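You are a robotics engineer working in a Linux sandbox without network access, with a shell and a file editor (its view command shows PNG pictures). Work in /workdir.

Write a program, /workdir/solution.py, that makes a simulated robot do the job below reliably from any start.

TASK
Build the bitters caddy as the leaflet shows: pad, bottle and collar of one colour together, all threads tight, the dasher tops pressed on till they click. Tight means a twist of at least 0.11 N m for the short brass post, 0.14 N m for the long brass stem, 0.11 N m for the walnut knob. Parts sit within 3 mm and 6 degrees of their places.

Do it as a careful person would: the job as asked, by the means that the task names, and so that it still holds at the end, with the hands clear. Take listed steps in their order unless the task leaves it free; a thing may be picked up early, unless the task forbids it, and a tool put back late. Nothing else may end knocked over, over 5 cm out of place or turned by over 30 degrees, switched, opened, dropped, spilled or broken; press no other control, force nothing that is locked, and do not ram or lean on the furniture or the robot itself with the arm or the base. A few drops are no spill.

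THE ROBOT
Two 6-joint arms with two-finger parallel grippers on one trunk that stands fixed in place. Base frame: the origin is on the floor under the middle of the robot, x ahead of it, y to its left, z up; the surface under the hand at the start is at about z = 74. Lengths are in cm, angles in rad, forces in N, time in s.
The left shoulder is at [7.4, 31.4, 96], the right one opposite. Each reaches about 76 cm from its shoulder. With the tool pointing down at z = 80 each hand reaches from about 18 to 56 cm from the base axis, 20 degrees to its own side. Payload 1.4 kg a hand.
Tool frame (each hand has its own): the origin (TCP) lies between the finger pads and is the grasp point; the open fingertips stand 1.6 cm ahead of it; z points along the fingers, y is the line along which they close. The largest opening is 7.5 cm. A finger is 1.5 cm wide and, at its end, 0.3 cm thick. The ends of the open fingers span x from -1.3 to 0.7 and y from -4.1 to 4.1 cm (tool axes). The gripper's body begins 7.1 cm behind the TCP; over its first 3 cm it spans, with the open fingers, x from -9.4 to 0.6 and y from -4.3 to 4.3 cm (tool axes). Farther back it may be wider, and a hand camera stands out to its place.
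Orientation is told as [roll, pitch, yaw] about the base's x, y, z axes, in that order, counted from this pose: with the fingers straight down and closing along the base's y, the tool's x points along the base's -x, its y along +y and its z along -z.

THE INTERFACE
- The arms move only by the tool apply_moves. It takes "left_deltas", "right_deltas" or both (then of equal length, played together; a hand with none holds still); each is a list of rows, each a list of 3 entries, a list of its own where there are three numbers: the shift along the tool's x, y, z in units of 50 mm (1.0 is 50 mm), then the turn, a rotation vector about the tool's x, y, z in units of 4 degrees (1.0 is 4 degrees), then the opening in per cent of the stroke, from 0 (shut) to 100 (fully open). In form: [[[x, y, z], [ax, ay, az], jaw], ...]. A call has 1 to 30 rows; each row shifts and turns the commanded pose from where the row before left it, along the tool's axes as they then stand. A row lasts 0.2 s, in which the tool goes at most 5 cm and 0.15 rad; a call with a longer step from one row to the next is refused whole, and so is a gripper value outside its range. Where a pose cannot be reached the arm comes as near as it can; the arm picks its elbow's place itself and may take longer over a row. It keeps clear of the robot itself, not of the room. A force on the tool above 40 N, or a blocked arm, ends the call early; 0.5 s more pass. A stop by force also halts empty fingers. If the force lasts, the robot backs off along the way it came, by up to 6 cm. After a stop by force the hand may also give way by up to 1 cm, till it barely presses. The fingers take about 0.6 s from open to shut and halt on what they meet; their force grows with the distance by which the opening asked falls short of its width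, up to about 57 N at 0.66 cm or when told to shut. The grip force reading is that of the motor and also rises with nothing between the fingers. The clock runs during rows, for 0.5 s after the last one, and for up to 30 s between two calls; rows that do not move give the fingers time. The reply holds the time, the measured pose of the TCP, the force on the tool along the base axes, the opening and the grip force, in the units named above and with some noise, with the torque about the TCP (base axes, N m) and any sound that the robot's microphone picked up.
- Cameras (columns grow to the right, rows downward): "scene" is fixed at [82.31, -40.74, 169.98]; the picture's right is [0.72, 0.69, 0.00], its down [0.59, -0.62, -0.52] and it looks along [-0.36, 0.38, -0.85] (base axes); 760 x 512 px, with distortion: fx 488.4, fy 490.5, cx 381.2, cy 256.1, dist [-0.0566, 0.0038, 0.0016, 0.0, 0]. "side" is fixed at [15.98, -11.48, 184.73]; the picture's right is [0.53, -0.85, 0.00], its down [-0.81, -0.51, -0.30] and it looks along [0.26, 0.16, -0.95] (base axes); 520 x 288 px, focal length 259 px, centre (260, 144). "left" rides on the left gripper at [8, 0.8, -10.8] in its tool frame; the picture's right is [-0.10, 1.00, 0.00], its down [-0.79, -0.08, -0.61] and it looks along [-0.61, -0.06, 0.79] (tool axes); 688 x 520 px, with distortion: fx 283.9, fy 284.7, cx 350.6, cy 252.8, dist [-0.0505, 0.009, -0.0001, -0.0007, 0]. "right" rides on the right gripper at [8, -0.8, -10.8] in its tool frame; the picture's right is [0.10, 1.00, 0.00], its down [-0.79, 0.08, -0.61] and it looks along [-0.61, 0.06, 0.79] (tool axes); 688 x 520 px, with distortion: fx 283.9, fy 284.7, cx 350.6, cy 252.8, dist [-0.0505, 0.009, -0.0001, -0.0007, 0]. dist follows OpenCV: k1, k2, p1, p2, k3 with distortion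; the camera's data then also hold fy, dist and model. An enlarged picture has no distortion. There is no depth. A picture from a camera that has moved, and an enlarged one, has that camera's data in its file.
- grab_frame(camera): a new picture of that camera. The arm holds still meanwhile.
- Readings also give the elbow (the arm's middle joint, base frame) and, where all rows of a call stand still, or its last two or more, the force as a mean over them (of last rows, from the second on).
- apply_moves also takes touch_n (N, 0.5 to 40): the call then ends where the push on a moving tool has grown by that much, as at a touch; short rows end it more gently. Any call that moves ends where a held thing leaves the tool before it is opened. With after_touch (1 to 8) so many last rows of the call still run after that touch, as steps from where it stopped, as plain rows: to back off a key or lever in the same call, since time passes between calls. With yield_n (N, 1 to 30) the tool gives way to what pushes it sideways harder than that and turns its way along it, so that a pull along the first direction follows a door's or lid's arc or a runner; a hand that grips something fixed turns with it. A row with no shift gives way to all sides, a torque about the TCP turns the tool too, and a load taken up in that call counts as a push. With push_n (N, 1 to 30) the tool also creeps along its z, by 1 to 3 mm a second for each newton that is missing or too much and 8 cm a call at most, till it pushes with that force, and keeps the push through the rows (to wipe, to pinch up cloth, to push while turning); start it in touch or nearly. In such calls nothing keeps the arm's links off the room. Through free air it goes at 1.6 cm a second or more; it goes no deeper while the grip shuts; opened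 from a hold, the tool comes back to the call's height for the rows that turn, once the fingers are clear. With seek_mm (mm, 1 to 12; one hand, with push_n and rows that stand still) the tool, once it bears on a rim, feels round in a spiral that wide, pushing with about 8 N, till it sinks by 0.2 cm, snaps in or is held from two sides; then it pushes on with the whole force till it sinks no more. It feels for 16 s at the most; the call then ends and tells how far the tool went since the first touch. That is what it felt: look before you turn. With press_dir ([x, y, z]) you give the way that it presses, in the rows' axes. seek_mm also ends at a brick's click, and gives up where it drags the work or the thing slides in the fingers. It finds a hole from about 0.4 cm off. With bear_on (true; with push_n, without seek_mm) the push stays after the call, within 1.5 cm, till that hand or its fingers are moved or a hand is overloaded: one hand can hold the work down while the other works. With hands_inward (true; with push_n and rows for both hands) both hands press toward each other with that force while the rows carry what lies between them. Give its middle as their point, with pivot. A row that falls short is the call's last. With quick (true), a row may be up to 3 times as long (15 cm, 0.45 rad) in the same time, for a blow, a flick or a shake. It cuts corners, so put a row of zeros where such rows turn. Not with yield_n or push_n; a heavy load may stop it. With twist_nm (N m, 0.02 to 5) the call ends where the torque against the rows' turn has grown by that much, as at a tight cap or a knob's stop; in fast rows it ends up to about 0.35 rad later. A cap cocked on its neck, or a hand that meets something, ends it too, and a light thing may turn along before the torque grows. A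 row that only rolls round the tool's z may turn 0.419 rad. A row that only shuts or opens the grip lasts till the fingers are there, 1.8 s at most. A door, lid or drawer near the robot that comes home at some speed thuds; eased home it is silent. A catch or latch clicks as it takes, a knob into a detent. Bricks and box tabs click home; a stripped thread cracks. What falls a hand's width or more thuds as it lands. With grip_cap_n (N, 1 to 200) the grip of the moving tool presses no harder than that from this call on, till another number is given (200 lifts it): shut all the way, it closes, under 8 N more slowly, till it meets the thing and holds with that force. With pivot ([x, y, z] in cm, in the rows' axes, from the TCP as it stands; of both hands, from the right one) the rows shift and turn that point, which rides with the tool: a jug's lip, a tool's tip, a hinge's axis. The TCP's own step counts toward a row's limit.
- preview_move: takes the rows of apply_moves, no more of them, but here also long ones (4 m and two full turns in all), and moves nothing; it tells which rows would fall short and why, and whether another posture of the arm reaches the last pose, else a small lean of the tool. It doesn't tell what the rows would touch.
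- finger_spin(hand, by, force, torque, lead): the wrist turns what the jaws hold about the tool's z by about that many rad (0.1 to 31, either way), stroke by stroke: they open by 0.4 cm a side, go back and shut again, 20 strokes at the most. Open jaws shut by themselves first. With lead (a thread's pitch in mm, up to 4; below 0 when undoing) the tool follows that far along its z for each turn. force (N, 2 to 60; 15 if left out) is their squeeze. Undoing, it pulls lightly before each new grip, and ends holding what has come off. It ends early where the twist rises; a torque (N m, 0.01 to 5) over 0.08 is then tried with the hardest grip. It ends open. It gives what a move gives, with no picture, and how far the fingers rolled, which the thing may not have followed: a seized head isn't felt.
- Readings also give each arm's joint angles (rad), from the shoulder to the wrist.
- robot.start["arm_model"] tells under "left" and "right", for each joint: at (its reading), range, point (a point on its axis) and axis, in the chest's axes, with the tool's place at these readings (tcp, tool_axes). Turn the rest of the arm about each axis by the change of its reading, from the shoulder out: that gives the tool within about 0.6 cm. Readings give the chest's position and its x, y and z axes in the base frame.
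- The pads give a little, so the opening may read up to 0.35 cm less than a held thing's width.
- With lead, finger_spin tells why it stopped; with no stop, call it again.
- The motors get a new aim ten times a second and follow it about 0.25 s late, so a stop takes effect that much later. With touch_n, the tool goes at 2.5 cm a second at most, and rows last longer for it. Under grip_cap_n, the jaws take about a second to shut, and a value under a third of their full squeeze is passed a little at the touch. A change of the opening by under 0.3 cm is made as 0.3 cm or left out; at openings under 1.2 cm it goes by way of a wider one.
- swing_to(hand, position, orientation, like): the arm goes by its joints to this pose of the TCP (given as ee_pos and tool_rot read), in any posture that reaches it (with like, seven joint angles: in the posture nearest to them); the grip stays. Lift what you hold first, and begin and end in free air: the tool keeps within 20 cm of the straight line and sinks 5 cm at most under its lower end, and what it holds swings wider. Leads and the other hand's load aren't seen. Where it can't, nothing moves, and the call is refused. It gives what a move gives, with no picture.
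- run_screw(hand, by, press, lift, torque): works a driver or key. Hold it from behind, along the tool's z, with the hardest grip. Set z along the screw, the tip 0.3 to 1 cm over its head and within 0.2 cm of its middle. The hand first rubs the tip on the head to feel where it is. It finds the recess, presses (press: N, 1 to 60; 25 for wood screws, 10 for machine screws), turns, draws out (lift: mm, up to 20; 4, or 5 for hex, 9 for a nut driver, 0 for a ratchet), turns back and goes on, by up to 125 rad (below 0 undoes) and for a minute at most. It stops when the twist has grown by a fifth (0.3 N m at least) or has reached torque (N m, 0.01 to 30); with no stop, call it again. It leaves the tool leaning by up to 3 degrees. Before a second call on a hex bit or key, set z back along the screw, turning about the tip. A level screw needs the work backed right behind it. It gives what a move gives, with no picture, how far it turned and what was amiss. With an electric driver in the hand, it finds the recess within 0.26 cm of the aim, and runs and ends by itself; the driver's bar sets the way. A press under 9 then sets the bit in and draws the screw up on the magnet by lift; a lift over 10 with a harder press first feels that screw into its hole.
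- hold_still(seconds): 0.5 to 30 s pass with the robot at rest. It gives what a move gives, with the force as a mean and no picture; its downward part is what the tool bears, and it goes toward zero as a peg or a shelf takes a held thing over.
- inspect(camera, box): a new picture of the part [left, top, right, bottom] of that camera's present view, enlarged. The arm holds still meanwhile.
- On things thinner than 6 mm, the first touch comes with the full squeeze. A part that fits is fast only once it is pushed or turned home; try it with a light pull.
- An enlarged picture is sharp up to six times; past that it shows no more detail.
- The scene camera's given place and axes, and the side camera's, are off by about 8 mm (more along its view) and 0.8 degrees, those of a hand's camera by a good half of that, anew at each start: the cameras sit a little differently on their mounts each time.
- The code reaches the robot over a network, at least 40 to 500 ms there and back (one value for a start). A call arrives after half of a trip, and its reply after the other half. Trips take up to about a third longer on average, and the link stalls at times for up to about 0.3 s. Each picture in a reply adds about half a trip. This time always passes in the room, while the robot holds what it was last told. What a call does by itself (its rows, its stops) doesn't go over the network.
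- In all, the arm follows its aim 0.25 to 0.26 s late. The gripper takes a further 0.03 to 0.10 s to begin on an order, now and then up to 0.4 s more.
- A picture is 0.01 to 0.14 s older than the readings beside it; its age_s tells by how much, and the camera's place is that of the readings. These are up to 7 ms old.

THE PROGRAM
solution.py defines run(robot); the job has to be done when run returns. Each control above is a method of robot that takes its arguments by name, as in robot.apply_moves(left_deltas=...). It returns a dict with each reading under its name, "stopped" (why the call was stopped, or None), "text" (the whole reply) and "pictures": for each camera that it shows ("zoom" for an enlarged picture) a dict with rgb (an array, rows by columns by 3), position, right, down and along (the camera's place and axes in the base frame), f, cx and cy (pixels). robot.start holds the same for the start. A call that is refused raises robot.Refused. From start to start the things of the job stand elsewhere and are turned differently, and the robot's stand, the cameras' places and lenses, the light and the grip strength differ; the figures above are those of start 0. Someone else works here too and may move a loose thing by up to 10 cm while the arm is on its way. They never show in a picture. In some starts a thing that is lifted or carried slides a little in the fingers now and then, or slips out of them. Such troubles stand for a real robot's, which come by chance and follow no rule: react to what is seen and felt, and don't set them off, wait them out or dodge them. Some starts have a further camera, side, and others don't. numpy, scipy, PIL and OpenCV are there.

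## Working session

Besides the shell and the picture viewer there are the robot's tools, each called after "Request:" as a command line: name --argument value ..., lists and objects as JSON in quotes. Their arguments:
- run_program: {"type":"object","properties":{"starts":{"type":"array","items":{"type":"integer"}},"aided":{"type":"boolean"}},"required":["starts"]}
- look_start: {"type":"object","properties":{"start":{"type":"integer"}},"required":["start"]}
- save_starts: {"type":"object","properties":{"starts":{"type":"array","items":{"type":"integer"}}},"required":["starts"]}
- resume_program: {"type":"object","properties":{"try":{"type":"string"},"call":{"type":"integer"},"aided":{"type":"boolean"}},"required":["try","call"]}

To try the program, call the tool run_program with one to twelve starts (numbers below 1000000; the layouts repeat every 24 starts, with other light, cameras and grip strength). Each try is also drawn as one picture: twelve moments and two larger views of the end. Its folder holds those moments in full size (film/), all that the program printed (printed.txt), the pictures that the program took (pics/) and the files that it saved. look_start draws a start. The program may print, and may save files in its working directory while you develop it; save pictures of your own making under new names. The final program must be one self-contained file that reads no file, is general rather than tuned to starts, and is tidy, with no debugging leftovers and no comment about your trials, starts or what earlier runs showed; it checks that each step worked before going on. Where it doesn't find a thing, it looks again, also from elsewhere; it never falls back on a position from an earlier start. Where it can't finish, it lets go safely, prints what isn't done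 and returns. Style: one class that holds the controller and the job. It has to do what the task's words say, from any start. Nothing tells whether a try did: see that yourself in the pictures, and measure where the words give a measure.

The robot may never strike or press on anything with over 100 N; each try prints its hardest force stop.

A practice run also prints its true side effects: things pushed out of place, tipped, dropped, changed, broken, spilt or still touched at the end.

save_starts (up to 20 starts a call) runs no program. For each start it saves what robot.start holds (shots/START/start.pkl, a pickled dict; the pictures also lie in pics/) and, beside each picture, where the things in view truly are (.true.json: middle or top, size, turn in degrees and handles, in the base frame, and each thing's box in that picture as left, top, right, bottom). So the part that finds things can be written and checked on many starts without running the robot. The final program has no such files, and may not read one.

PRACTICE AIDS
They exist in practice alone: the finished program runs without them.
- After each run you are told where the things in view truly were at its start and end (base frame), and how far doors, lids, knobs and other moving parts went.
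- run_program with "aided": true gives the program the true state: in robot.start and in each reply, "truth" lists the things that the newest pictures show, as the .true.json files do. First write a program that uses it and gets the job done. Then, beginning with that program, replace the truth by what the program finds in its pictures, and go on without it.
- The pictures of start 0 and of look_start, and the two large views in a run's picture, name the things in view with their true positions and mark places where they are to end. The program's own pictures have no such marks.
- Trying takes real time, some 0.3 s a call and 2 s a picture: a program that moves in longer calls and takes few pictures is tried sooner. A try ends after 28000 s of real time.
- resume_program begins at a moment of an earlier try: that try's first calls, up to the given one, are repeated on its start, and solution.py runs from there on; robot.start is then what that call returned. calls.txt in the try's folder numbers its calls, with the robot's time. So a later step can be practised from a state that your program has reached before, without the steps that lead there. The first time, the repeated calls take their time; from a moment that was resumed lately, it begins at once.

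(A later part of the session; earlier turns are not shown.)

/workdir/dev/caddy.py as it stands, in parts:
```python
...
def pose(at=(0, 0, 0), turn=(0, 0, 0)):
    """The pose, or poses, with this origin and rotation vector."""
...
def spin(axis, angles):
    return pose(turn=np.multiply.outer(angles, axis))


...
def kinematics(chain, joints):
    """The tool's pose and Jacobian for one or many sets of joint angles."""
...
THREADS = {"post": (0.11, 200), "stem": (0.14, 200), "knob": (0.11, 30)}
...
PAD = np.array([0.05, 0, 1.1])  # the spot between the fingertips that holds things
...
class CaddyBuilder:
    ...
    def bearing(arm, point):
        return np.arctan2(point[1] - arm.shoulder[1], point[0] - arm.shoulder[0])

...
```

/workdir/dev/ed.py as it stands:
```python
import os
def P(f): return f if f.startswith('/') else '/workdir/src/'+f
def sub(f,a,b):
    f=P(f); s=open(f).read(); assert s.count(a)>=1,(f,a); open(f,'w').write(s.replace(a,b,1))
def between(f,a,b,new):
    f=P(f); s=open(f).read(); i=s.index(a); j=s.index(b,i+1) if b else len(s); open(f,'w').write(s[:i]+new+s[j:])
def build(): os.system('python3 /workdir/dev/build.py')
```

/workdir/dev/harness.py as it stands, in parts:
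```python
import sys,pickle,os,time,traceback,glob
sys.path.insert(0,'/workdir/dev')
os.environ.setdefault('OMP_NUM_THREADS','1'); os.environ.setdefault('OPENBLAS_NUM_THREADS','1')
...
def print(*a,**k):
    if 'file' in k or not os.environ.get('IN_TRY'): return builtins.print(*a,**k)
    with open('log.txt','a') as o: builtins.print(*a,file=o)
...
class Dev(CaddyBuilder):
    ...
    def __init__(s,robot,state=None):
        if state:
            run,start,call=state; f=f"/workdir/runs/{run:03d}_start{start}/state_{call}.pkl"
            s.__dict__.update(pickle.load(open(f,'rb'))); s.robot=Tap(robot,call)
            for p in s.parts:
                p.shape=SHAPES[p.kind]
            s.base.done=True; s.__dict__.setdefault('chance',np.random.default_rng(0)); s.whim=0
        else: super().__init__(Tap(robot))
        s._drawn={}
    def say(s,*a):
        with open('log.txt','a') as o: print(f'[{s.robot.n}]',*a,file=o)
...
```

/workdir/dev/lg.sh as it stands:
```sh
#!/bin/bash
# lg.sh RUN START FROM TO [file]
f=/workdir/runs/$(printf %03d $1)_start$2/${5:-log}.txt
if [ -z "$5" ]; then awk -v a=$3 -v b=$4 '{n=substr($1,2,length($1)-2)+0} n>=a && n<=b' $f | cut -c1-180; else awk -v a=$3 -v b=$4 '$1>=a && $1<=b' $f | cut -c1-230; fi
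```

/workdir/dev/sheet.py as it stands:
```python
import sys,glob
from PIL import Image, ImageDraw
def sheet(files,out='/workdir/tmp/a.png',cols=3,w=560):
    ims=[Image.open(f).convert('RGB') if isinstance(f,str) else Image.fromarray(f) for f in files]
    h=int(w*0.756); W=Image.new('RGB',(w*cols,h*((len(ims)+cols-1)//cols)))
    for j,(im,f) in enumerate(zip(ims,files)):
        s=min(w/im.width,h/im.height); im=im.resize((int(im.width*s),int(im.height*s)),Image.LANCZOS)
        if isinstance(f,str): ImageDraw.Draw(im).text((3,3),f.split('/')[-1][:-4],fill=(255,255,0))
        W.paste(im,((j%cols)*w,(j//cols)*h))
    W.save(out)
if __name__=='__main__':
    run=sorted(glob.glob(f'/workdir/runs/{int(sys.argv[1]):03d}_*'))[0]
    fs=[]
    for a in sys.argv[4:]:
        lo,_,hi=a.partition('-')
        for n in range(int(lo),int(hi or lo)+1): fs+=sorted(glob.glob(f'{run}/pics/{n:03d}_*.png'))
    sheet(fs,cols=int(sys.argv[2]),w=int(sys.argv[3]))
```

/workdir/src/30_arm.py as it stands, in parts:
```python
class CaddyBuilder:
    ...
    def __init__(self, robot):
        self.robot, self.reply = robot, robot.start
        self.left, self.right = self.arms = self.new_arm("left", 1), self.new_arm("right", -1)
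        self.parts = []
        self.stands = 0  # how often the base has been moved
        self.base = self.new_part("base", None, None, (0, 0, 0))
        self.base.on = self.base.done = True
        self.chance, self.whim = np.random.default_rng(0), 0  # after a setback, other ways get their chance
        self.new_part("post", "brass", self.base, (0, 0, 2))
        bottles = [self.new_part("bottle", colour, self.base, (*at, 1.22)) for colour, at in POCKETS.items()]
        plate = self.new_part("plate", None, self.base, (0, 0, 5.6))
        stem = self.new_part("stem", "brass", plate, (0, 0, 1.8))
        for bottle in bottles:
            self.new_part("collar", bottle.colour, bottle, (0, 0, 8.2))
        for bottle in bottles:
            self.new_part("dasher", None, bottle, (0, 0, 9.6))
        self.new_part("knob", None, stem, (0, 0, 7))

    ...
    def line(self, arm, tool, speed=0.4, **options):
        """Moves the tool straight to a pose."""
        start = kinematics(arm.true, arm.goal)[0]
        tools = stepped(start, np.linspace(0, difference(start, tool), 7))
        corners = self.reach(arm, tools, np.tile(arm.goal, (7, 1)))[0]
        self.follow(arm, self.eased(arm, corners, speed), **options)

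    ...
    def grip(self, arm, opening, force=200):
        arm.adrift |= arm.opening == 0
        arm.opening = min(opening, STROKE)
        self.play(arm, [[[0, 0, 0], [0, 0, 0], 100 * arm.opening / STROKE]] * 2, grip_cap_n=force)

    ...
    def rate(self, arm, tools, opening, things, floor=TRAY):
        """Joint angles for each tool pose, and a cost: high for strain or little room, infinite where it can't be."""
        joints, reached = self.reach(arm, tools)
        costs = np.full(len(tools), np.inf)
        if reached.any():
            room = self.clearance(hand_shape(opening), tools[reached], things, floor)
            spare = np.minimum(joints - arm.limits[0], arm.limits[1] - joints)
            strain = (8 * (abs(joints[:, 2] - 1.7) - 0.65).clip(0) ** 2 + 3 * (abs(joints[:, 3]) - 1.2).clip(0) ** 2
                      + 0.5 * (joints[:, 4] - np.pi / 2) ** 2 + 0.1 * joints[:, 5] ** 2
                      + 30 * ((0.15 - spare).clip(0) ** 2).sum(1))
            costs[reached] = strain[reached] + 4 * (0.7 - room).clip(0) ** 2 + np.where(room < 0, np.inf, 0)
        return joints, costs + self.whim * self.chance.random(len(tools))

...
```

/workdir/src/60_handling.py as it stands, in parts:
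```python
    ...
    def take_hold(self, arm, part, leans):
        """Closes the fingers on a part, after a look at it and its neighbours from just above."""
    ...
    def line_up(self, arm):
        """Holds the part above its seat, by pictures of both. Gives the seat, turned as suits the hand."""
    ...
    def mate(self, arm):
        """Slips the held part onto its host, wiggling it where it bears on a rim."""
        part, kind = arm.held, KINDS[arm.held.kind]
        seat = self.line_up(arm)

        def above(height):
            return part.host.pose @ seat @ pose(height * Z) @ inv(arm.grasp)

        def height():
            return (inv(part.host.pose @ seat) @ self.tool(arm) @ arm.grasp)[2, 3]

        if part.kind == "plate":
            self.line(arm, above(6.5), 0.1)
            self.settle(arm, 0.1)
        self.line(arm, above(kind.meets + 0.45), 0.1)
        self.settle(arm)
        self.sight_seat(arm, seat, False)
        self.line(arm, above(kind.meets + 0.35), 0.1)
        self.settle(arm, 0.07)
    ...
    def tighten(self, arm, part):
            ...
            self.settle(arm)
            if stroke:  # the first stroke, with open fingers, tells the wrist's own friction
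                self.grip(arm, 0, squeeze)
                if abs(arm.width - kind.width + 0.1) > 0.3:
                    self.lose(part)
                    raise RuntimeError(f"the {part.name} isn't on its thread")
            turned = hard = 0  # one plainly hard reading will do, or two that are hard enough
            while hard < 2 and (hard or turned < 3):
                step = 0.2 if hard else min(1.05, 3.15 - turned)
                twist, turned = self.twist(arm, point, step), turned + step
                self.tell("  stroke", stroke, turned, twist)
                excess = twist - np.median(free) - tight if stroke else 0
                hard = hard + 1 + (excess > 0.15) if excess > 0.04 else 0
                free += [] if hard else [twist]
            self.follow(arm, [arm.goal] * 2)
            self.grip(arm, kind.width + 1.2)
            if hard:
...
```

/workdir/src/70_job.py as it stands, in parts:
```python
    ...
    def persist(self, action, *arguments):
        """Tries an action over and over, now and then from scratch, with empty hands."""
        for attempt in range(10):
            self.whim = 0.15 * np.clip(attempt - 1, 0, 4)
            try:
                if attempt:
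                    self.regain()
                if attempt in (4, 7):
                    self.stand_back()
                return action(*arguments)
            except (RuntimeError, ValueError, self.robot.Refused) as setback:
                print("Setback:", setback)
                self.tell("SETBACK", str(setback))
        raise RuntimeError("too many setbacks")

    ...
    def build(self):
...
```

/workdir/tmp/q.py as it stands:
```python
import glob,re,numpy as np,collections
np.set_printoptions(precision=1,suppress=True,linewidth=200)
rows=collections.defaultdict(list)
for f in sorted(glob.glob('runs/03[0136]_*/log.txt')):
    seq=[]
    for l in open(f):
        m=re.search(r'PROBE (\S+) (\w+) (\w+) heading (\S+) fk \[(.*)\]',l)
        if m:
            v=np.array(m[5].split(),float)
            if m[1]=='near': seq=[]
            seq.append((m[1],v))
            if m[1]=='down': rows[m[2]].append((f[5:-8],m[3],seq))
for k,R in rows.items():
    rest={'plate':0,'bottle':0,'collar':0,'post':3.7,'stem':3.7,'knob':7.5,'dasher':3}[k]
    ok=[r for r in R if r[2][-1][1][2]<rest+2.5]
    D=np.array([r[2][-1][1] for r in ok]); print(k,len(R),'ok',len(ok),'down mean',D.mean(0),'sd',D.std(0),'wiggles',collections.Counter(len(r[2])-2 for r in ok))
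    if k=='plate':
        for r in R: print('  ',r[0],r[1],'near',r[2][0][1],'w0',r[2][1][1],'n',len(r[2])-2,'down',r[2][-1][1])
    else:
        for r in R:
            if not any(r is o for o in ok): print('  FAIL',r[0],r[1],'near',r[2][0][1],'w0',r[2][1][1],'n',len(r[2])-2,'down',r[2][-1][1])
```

```bash
cd /workdir; dev/lg.sh 36 165 976 1061 trace | cut -c1-175 | grep -v "^\[" ; dev/lg.sh 36 165 1034 1061 | cut -c1-150
```

```text
976 apply r 2 t 2363.2 [33.07, 0.71, 90.6] [0.016, -0.002, -0.623] w 4.36 0.1 F [1.52, 1.68, -0.37] [-0.02, -0.02, 0.07]
977 apply r 30 t 2369.9 [32.72, 0.87, 90.59] [-0.009, -0.007, 2.102] w 4.36 0.0 F [5.2, 6.2, 1.5] [0.0, 0.01, -0.04]
978 apply r 9 t 2372.3 [32.79, 0.94, 90.67] [-0.012, -0.003, 2.527] w 4.36 0.0 F [2.0, 3.1, 0.6] [0.02, -0.02, -0.07]
979 apply r 2 t 2373.4 [32.7, 0.82, 90.48] [-0.009, -0.002, 2.527] w 4.36 0.1 F [3.5, 4.7, 1.1] [0.0, 0.03, -0.01]
980 apply r 14 t 2376.8 [32.64, 0.68, 90.62] [-0.01, -0.003, 2.525] w 4.36 0.1 F [-0.5, -0.7, 0.3] [-0.02, 0.0, 0.01]
981 apply r 2 t 2378.5 [32.66, 0.69, 90.63] [-0.012, -0.003, 2.525] w 3.08 27.8 F [-1.36, -1.84, -0.41] [-0.07, 0.0, -0.03]
982 apply r 14 t 2381.9 [32.76, 0.73, 90.54] [0.001, -0.007, 1.484] w 3.08 27.9 F [-5.8, -9.0, 0.5] [0.06, -0.01, 0.1]
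983 apply r 14 t 2385.4 [33.02, 0.8, 90.57] [0.012, -0.009, 0.443] w 3.08 28.2 F [2.9, 3.2, 1.3] [0.15, -0.01, 0.14]
984 apply r 14 t 2389.4 [33.6, 0.34, 90.56] [0.019, -0.028, -0.611] w 3.0 29.0 F [3.2, 2.2, 2.0] [-0.03, 0.0, 0.25]
985 apply r 4 t 2391.3 [33.69, 0.05, 90.55] [0.016, -0.029, -0.819] w 2.84 25.9 F [5.2, 2.7, 2.5] [0.01, 0.03, 0.17]
986 apply r 2 t 2392.4 [33.68, 0.04, 90.56] [0.014, -0.03, -0.82] w 2.84 25.1 F [0.2, -0.5, -0.5] [-0.04, -0.05, 0.16]
987 apply r 2 t 2393.6 [33.54, 0.39, 90.55] [0.021, -0.009, -0.829] w 4.44 0.0 F [5.29, 3.81, 0.77] [-0.08, -0.06, 0.06]
988 apply r 30 t 2400.4 [32.81, 0.68, 90.52] [-0.007, -0.009, 1.862] w 4.44 0.1 F [4.8, 6.4, 0.8] [-0.04, 0.07, -0.07]
989 apply r 12 t 2403.4 [32.83, 0.81, 90.52] [-0.014, -0.002, 2.526] w 4.44 0.0 F [4.2, 4.7, 0.0] [0.01, 0.02, -0.02]
990 apply r 2 t 2404.5 [32.77, 0.78, 90.47] [-0.012, -0.002, 2.525] w 4.44 0.1 F [3.9, 5.6, 1.2] [-0.06, 0.01, -0.03]
991 apply r 14 t 2407.9 [32.88, 0.74, 90.62] [-0.014, -0.005, 2.527] w 4.44 0.1 F [-1.3, -2.0, -0.8] [0.0, -0.03, 0.01]
992 apply r 2 t 2409.5 [32.78, 0.61, 90.64] [-0.009, -0.005, 2.526] w 3.08 27.7 F [-0.88, -0.89, -0.43] [-0.06, -0.03, -0.01]
993 apply r 14 t 2413.4 [32.86, 2.64, 90.66] [-0.004, -0.086, 1.482] w 0.0 0.8 F [-0.7, 1.7, 1.0] [0.03, 0.0, 0.09] stopped in row 14 (right hand): the held thing left the too
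994 apply r 2 t 2414.7 [32.87, 2.97, 90.68] [-0.006, -0.098, 1.484] w 1.2 0.1 F [-0.7, -1.06, -0.75] [0.12, 0.0, 0.01]
995 apply r 12 t 2417.7 [33.21, 2.66, 95.63] [0.002, -0.101, 1.477] w 1.2 0.0 F [-5.4, -6.2, -4.3] [0.05, -0.05, -0.02]
996 apply r 2 t 2419.8 [33.12, 2.74, 95.67] [0.0, -0.103, 1.478] w 4.4 0.0 F [0.43, 0.33, 0.33] [0.01, 0.0, 0.0]
997 swing r 0 t 2420.6 [33.12, 2.74, 95.67] [0.0, -0.103, 1.478] w 4.4 0.0 F [0.0, 0.1, 0.1] [-0.04, 0.0, 0.0]
998 apply r 14 t 2424.1 [32.73, 0.69, 95.43] [-0.007, -0.009, 2.522] w 4.4 0.0 F [1.6, 3.1, -0.1] [0.07, 0.03, -0.04]
999 apply r 14 t 2427.5 [32.66, 0.49, 95.51] [-0.005, -0.005, 2.523] w 4.4 0.1 F [-1.6, -3.6, -1.1] [0.01, -0.05, -0.01]
1001 apply r 7 t 2430.8 [32.71, 0.78, 91.47] [-0.017, -0.005, 2.527] w 4.4 0.1 F [0.6, -0.9, 1.4] [-0.05, 0.04, -0.02]
1002 apply r 14 t 2434.2 [32.75, 0.65, 91.42] [-0.012, -0.003, 2.525] w 4.4 0.1 F [-1.4, -1.2, -1.4] [0.01, -0.01, -0.01]
1003 apply r 14 t 2437.7 [32.62, 0.8, 91.2] [0.003, -0.01, 1.477] w 4.4 0.1 F [-6.4, -8.2, -1.7] [0.01, -0.03, 0.07]
1004 apply r 14 t 2441.3 [32.68, 0.76, 90.72] [0.007, 0.004, 0.427] w 4.4 0.1 F [-1.1, -0.5, -0.8] [0.04, -0.02, 0.04]
1005 apply r 14 t 2444.8 [32.99, 0.6, 90.87] [-0.002, 0.001, -0.623] w 4.4 0.1 F [2.5, 1.1, -0.3] [0.03, 0.0, 0.08]
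1006 apply r 2 t 2445.8 [33.04, 0.7, 91.11] [0.009, -0.001, -0.623] w 4.4 0.0 F [1.7, 1.8, -1.0] [-0.02, 0.01, 0.06]
1007 apply r 2 t 2447.0 [33.06, 0.69, 91.12] [0.009, -0.002, -0.623] w 4.4 0.0 F [3.64, 3.54, -0.08] [0.0, 0.01, 0.0]
1008 apply r 30 t 2453.7 [32.7, 0.6, 91.29] [-0.009, -0.007, 2.103] w 4.4 0.1 F [5.4, 7.2, 1.1] [-0.09, 0.05, -0.04]
1009 apply r 9 t 2456.1 [32.71, 0.87, 91.32] [-0.014, -0.002, 2.531] w 4.4 0.0 F [5.7, 6.1, 1.1] [0.0, 0.02, 0.0]
1010 apply r 2 t 2457.2 [32.73, 0.84, 91.26] [-0.01, -0.002, 2.531] w 4.4 0.2 F [3.4, 4.9, 1.4] [-0.03, 0.01, -0.06]
1011 apply r 14 t 2460.6 [32.68, 0.69, 91.37] [-0.011, -0.006, 2.528] w 4.4 0.1 F [-0.9, -0.4, -1.7] [0.02, -0.01, -0.04]
1012 apply r 2 t 2462.3 [32.67, 0.71, 91.39] [-0.011, -0.006, 2.528] w 3.06 29.3 F [0.72, 0.93, 0.05] [0.0, 0.01, -0.03]
1013 apply r 14 t 2465.7 [32.84, 2.18, 91.36] [-0.011, -0.063, 1.491] w 2.06 6.0 F [-8.2, -4.4, -3.7] [0.35, -0.14, 0.07]
1014 apply r 14 t 2466.7 [33.02, 2.97, 91.38] [-0.013, -0.098, 1.48] w 0.0 0.0 F [-0.6, -0.7, 0.4] [0.1, -0.02, 0.05] stopped in row 1 (right hand): the held thing left the to
1015 apply r 2 t 2468.0 [32.81, 2.72, 91.41] [-0.006, -0.087, 1.48] w 1.2 0.0 F [-3.35, -3.93, -1.76] [0.04, 0.01, -0.05]
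1016 apply r 12 t 2471.0 [32.66, 2.38, 96.53] [0.002, -0.073, 1.478] w 1.2 0.1 F [-4.9, -5.6, -2.5] [0.06, -0.01, 0.05]
1017 apply r 2 t 2473.1 [32.61, 2.47, 96.52] [0.002, -0.075, 1.48] w 4.4 0.0 F [0.24, 0.6, 0.04] [0.03, 0.0, -0.04]
1018 swing r 0 t 2474.0 [32.61, 2.47, 96.52] [0.002, -0.075, 1.48] w 4.4 0.1 F [0.0, -0.3, 0.1] [0.0, 0.0, 0.01]
1019 apply r 14 t 2477.4 [32.6, 0.5, 95.41] [-0.007, -0.009, 2.524] w 4.4 0.0 F [4.6, 5.6, 2.0] [-0.04, 0.13, -0.03]
1020 apply r 14 t 2480.9 [32.63, 0.48, 95.59] [-0.008, -0.005, 2.525] w 4.4 0.1 F [-3.2, -4.3, -1.7] [0.01, -0.07, 0.01]
1022 apply r 7 t 2484.0 [32.8, 0.56, 91.35] [-0.014, -0.005, 2.524] w 4.4 0.2 F [-1.5, 0.1, 2.8] [-0.08, 0.03, -0.03]
1023 apply r 14 t 2487.5 [32.69, 0.61, 91.41] [-0.011, -0.003, 2.526] w 4.4 0.2 F [-2.2, -3.9, -1.3] [0.03, -0.02, 0.05]
1024 apply r 14 t 2490.9 [32.64, 0.85, 91.03] [0.004, -0.01, 1.482] w 4.4 0.1 F [-1.9, -1.5, 0.1] [0.04, 0.01, 0.06]
1025 apply r 14 t 2494.4 [32.76, 0.81, 90.61] [0.005, 0.007, 0.428] w 4.4 0.1 F [4.6, 6.1, 1.0] [-0.02, 0.04, 0.04]
1026 apply r 14 t 2497.8 [33.1, 0.61, 90.68] [-0.002, 0.001, -0.621] w 4.4 0.0 F [5.0, 5.0, 1.0] [-0.02, 0.04, 0.06]
1027 apply r 2 t 2498.9 [33.07, 0.62, 90.92] [0.002, 0.002, -0.626] w 4.4 0.0 F [4.1, 4.0, -0.9] [0.03, -0.02, 0.05]
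1028 apply r 2 t 2499.9 [33.1, 0.6, 90.91] [0.002, 0.002, -0.628] w 4.4 0.0 F [3.04, 2.86, -0.22] [0.01, 0.0, 0.03]
1029 apply r 30 t 2506.6 [32.71, 0.66, 91.15] [-0.009, -0.007, 2.099] w 4.4 0.1 F [5.3, 7.4, 2.0] [-0.06, 0.03, -0.08]
1030 apply r 9 t 2509.0 [32.73, 0.7, 91.14] [-0.012, -0.003, 2.524] w 4.4 0.1 F [4.0, 4.1, -0.2] [-0.01, 0.03, -0.03]
1031 apply r 2 t 2510.1 [32.68, 0.68, 91.07] [-0.01, -0.003, 2.529] w 4.4 0.2 F [2.6, 2.0, 0.0] [-0.01, 0.01, -0.04]
1032 apply r 14 t 2513.5 [32.68, 0.62, 91.25] [-0.009, -0.005, 2.526] w 4.4 0.1 F [0.9, 0.8, 0.3] [-0.03, -0.01, -0.03]
1033 apply r 2 t 2515.6 [32.7, 0.66, 91.28] [-0.01, -0.005, 2.526] w 3.08 27.0 F [-0.14, -0.02, -0.04] [0.0, -0.03, 0.01]
1034 apply r 14 t 2520.1 [32.97, 3.04, 91.24] [-0.005, -0.103, 1.482] w 0.0 45.7 F [-0.3, -0.5, -0.2] [0.11, 0.0, -0.02] stopped in row 14 (right hand): the held thing left th
1035 apply r 2 t 2521.3 [32.76, 2.79, 91.23] [0.002, -0.092, 1.482] w 1.2 0.0 F [-1.52, -1.34, -0.74] [0.04, 0.01, -0.01]
1036 apply r 12 t 2524.4 [32.67, 2.39, 96.26] [0.007, -0.082, 1.478] w 1.2 0.1 F [-8.6, -8.8, -3.8] [0.1, 0.0, 0.02]
1037 apply r 2 t 2526.9 [32.56, 2.52, 96.33] [0.007, -0.084, 1.482] w 4.4 0.0 F [0.03, -0.1, 0.25] [0.0, -0.02, -0.01]
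1038 swing r 0 t 2527.7 [32.56, 2.52, 96.33] [0.007, -0.084, 1.482] w 4.4 0.1 F [-0.4, 0.0, 0.4] [0.02, 0.03, 0.04]
1039 apply r 14 t 2531.2 [32.59, 0.55, 95.34] [-0.007, -0.007, 2.525] w 4.4 0.1 F [4.8, 5.1, 2.1] [0.05, 0.09, -0.05]
1040 apply r 14 t 2534.7 [32.78, 0.6, 95.65] [-0.012, -0.005, 2.526] w 4.4 0.0 F [2.3, 2.6, 1.5] [-0.05, 0.02, -0.03]
1042 apply r 7 t 2537.8 [32.68, 0.59, 91.34] [-0.009, -0.005, 2.525] w 4.4 0.1 F [-0.6, -0.3, 2.2] [-0.04, 0.02, -0.03]
1043 apply r 14 t 2541.3 [32.68, 0.57, 91.16] [-0.003, -0.005, 2.524] w 4.4 0.1 F [-1.2, -1.8, -0.6] [0.04, 0.01, -0.01]
1044 apply r 14 t 2544.7 [32.7, 0.82, 91.37] [-0.002, -0.011, 1.477] w 4.4 0.1 F [-0.4, 1.3, 0.2] [0.0, -0.01, 0.11]
1045 apply r 14 t 2548.2 [32.8, 0.81, 90.89] [0.007, -0.003, 0.428] w 4.4 0.0 F [8.4, 9.5, 1.1] [-0.04, 0.04, 0.06]
1046 apply r 14 t 2551.6 [33.1, 0.67, 90.95] [0.003, -0.002, -0.623] w 4.4 0.0 F [7.6, 8.9, 0.7] [-0.02, 0.05, 0.09]
1047 apply r 2 t 2552.7 [33.01, 0.62, 91.07] [0.004, 0.001, -0.625] w 4.4 0.1 F [1.9, 2.6, -1.4] [-0.05, -0.04, 0.0]
1048 apply r 2 t 2553.7 [33.02, 0.61, 91.07] [0.003, 0.002, -0.626] w 4.4 0.1 F [2.02, 2.54, -0.86] [-0.02, 0.01, 0.02]
1049 apply r 30 t 2560.4 [32.73, 0.67, 91.37] [-0.009, -0.005, 2.101] w 4.4 0.2 F [-0.7, 0.2, -0.5] [0.01, -0.14, -0.06]
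1050 apply r 9 t 2562.9 [32.7, 0.68, 91.4] [-0.014, -0.002, 2.524] w 4.4 0.1 F [4.0, 5.4, 0.4] [0.0, 0.05, -0.02]
1051 apply r 2 t 2563.9 [32.67, 0.62, 91.25] [-0.01, -0.002, 2.531] w 4.4 0.0 F [0.4, 0.0, -1.5] [0.01, 0.01, -0.06]
1052 apply r 14 t 2567.4 [32.68, 0.61, 91.44] [-0.014, -0.005, 2.524] w 4.4 0.0 F [-2.2, -3.2, -0.7] [0.0, -0.01, 0.01]
1053 apply r 2 t 2569.0 [32.71, 0.65, 91.45] [-0.016, -0.005, 2.524] w 3.04 27.3 F [-1.41, -1.99, -0.55] [0.02, -0.05, 0.04]
1054 apply r 14 t 2572.5 [32.77, 1.04, 91.42] [-0.005, -0.016, 1.524] w 3.04 27.4 F [-3.9, -6.0, -0.1] [0.01, 0.03, 0.32]
1055 apply r 4 t 2573.9 [32.9, 0.93, 91.42] [-0.004, -0.017, 1.323] w 3.04 26.1 F [-2.6, -2.5, -0.5] [-0.02, 0.05, 0.36]
1056 apply r 2 t 2574.9 [32.89, 0.91, 91.44] [-0.004, -0.016, 1.318] w 3.04 26.1 F [-4.6, -3.9, 0.3] [0.0, 0.03, 0.41]
1057 apply r 2 t 2576.0 [32.76, 0.97, 91.43] [-0.002, -0.016, 1.285] w 4.44 0.1 F [-2.1, -1.31, -1.05] [0.03, -0.06, 0.12]
1058 apply r 9 t 2578.7 [33.52, 2.12, 96.41] [-0.024, -0.07, 1.295] w 4.44 0.0 F [4.7, 5.5, 3.0] [-0.07, 0.06, -0.05]
1060 swing r 0 t 2580.8 [33.53, 2.1, 96.39] [-0.024, -0.07, 1.295] w 4.44 0.1 F [-0.2, -0.3, -0.1] [0.0, 0.05, -0.02]
1061 apply r 25 t 2586.4 [24.84, -42.17, 99.96] [-0.002, -0.016, -0.637] w 4.44 0.0 F [3.1, -0.9, 1.6] [0.03, 0.02, 0.06]
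[1034] STOPPED stopped in row 14 (right hand): the held thing left the tool; the commanded pose is now the measured one
[1034] SETBACK stopped in row 14 (right hand): the held thing left the tool; the commanded pose is now the measured one
[1034] ===== before regain t=2520 cpu=103
[1036] install knob
[1041]     caddy True 0.44 [ 0.03  0.09  0.05  0.12 -0.04 -0.04]
[1044]   stroke 0 1.05 0.11
[1045]   stroke 0 2.1 0.06
[1046]   stroke 0 3.15 0.09
[1054]   stroke 1 1.05 0.32
[1055]   stroke 1 1.25 0.36
[1059]     caddy True 0.43 [ 0.04  0.02 -0.   -0.15 -0.22 -0.21]
[1059]     saw knob True 0.87 [ 0.06 -0.02 -0.09 -0.54  0.78 -0.16]
[1059]   confirm [-0.03  0.05 -0.09 -0.17 -0.93 -0.15]
[1059] ===== knob done t=2579 cpu=105
[1059] ===== before regain t=2579 cpu=105
```

```bash
cd /workdir; cat > dev/pics.py <<'E'
import sys,glob,os,json
from sheet import sheet
d=glob.glob(f'/workdir/runs/{int(sys.argv[1]):03d}_start{sys.argv[2]}')[0]
ins=[l.split() for l in open(d+'/calls.txt') if 'inspect' in l]
fs=sorted(glob.glob(d+'/pics/*zoom.png'),key=lambda f:int(os.path.basename(f).split('_')[0]))
a,b=float(sys.argv[3]),float(sys.argv[4])
sel=[(f,i) for f,i in zip(fs,ins) if a<=float(i[1])<=b][::int(sys.argv[7]) if len(sys.argv)>7 else 1]
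print([(os.path.basename(f)[:-9],i[0],i[1]) for f,i in sel])
sheet([f for f,_ in sel],cols=int(sys.argv[5]),w=int(sys.argv[6]))
E
cd dev; python3 pics.py 35 171 190 560 6 310
```

```text
[('114', '91', '196.8'), ('118', '95', '206.4'), ('130', '105', '226.2'), ('135', '109', '240.0'), ('142', '115', '256.0'), ('149', '121', '267.1'), ('164', '134', '304.4'), ('167', '137', '309.5'), ('174', '143', '320.9'), ('190', '157', '357.1'), ('193', '160', '361.9'), ('203', '169', '382.1'), ('206', '172', '387.9'), ('227', '191', '433.9')]
```

View /workdir/tmp/a.png

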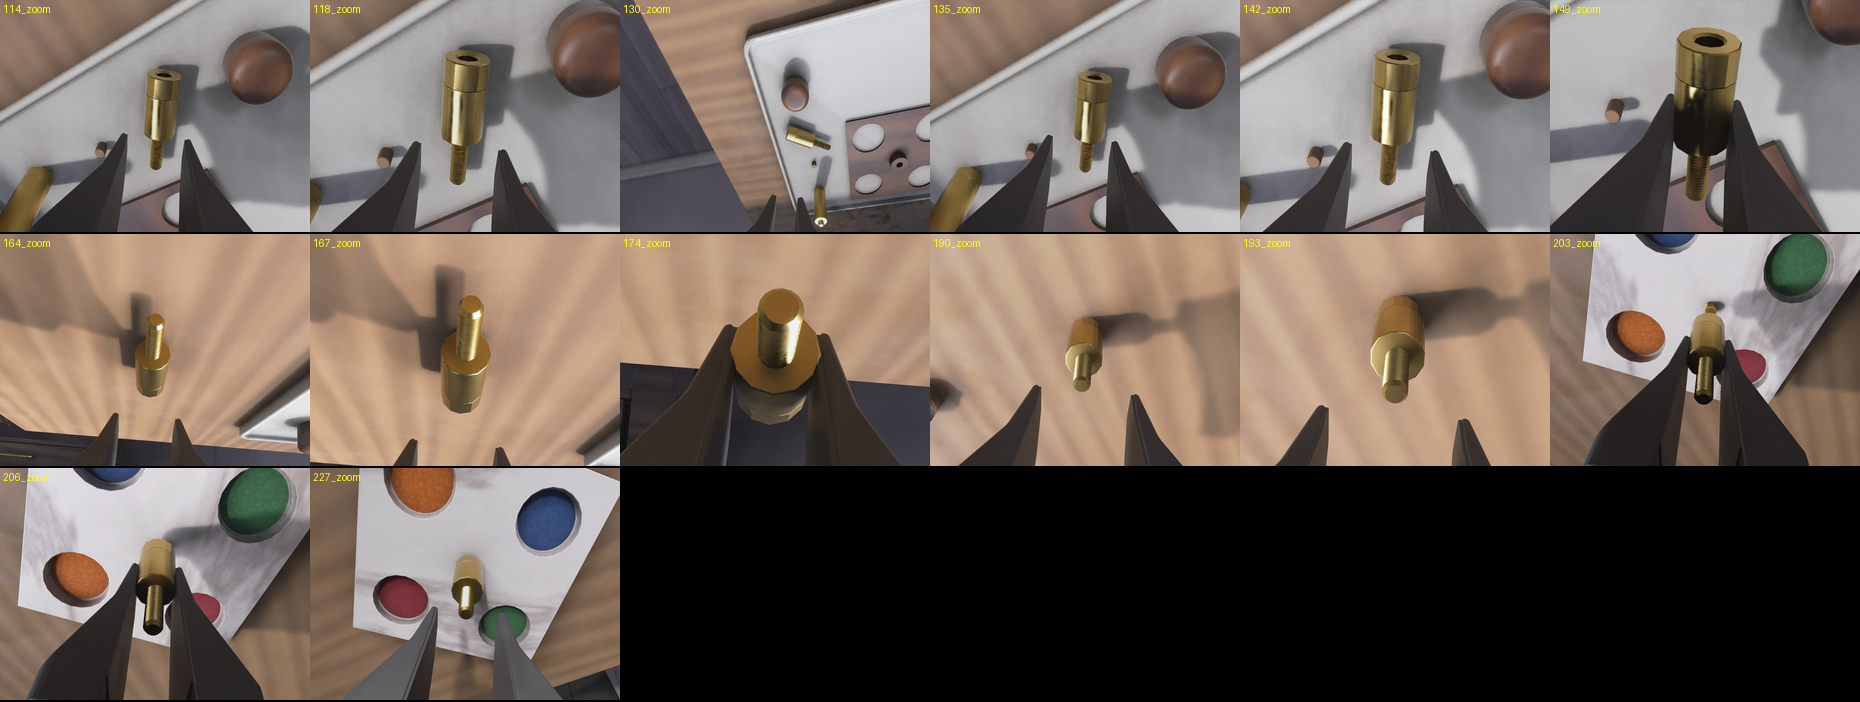

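```bash
cd /workdir; cat >> tmp/q.py <<'E'
print()
for k,R in rows.items():
    for arm in ('left','right'):
        W=np.array([r[2][1][1] for r in R if r[1]==arm]); N=np.array([r[2][0][1] for r in R if r[1]==arm])
        if len(W): print(k,arm,len(W),'near',N.mean(0),'w0',W.mean(0),W.std(0))
E
python3 tmp/q.py | tail -9; grep -h "heard" runs/03[0136]_*/log.txt | sed 's/^\[[0-9]*\] //; s/[0-9.]\+/N/g' | sort | uniq -c | sort -rn | head
```

```text
post right 36 near [-0.  -0.1 11.4] w0 [0.7 0.1 3.5] [1.  0.6 1.4]
bottle left 137 near [-0.1  0.1 11.3] w0 [-0.6  0.3  1.6] [1.2 0.5 1.6]
bottle right 2 near [-0.6 -0.3 11.3] w0 [-1.4  0.6  0.6] [0.2 0.9 0. ]
plate right 36 near [ 0.1  0.1 29.6] w0 [-1.  -0.4 19.6] [0.9 0.5 3. ]
stem right 31 near [-0.1  0.1 11.3] w0 [1.8 0.2 3.6] [0.8 0.9 0.9]
collar left 124 near [ 0.   0.1 29.5] w0 [-1.7 -0.  17.2] [0.9 0.8 1.5]
dasher left 61 near [-0.   0.  15.3] w0 [-1.1 -0.2  2.7] [0.7 1.1 1.2]
dasher right 63 near [-0.  -0.1 15.3] w0 [-1.2  0.1  3.3] [1.  1.1 2.6]
knob right 32 near [-0.1 -0.  11.4] w0 [ 0.5 -0.7  7.3] [0.7 0.8 0.8]
    119 heard: snap
      4 head pan, tilt: [N, N] | heard: snap
```

```bash
cd /workdir; cat > tmp/e.py <<'E'
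import sys; sys.path.insert(0,'/workdir/dev')
from ed import *
sub('30_arm.py','''        self.chance, self.whim = np.random.default_rng(0), 0  # after a setback, other ways get their chance
''','''        self.setbacks, self.chance = 0, np.random.default_rng(0)  # setbacks in a step give other ways a chance
''')
sub('30_arm.py','''costs + self.whim * self.chance.random(len(tools))''','''costs + 0.15 * np.clip(self.setbacks - 1, 0, 4) * self.chance.random(len(tools))''')
sub('70_job.py','''        for attempt in range(10):
            self.whim = 0.15 * np.clip(attempt - 1, 0, 4)
''','''        for attempt in range(10):
            self.setbacks = attempt
''')
sub('60_handling.py','''        seat = self.line_up(arm)

        def above(height):
            return part.host.pose @ seat @ pose(height * Z) @ inv(arm.grasp)
''','''        seat = self.line_up(arm)
        # The hand creeps outward as it presses, so it aims a hair short, and by another amount after a setback.
        short = 0.07 * ((part.kind not in THREADS) + (0, 1, -1)[self.setbacks % 3])
        aside = pose(-short * spin(Z, self.bearing(arm, part.host.pose[:3, 3]))[:3, 0])

        def above(height):
            return aside @ part.host.pose @ seat @ pose(height * Z) @ inv(arm.grasp)
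''')
sub('60_handling.py','''step = 0.2 if hard else min(1.05, 3.15 - turned)''','''step = 0.2 if hard else min(0.525, 3.15 - turned)''')
sub('/workdir/dev/harness.py',"s.whim=0","s.setbacks=0")
build()
E
python3 tmp/e.py; cat >> dev/harness.py <<'E'

class Dropper(Dev):
    """Practice only: lets parts fall from the lift, to exercise the recovery."""
    plan={}
    def pick(s,arm,part,leans):
        todo=s.plan.get(part.name) or s.plan.get(part.kind)
        if not todo: return super().pick(arm,part,leans)
        h,tilt=todo.pop(0)
        if h is None: return super().pick(arm,part,leans)
        s.take_hold(arm,part,leans); part.on,part.missed=False,[]
        T=kinematics(arm.true,arm.goal)[0]
        s.line(arm,pose(h*Z)@T@pose(PAD,tilt*Y)@pose(-PAD),.2)
        s.grip(arm,arm.width+.8)
        s.line(arm,pose(2.5*Z)@kinematics(arm.true,arm.goal)[0],.3); s.grip(arm,0)
        raise RuntimeError(f'TEST DROP {part.name} {h} {tilt}')
E
cat > solution.py <<'E'
import sys; sys.path.insert(0,'/workdir/dev')
from harness import *
def run(robot):
    d=Dropper(robot)
    d.plan={k:[(3,0)] for k in ('post','blue bottle','green bottle','red bottle','orange bottle','plate','stem','knob','blue collar','red collar')}
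    d.plan['dasher']=[(3,0),(None,0),(3,0),(None,0),(3,0)]
    try: d.build()
    except Exception: d.say(traceback.format_exc()); print(traceback.format_exc()[-300:])
E
```

```text
(no output)
```

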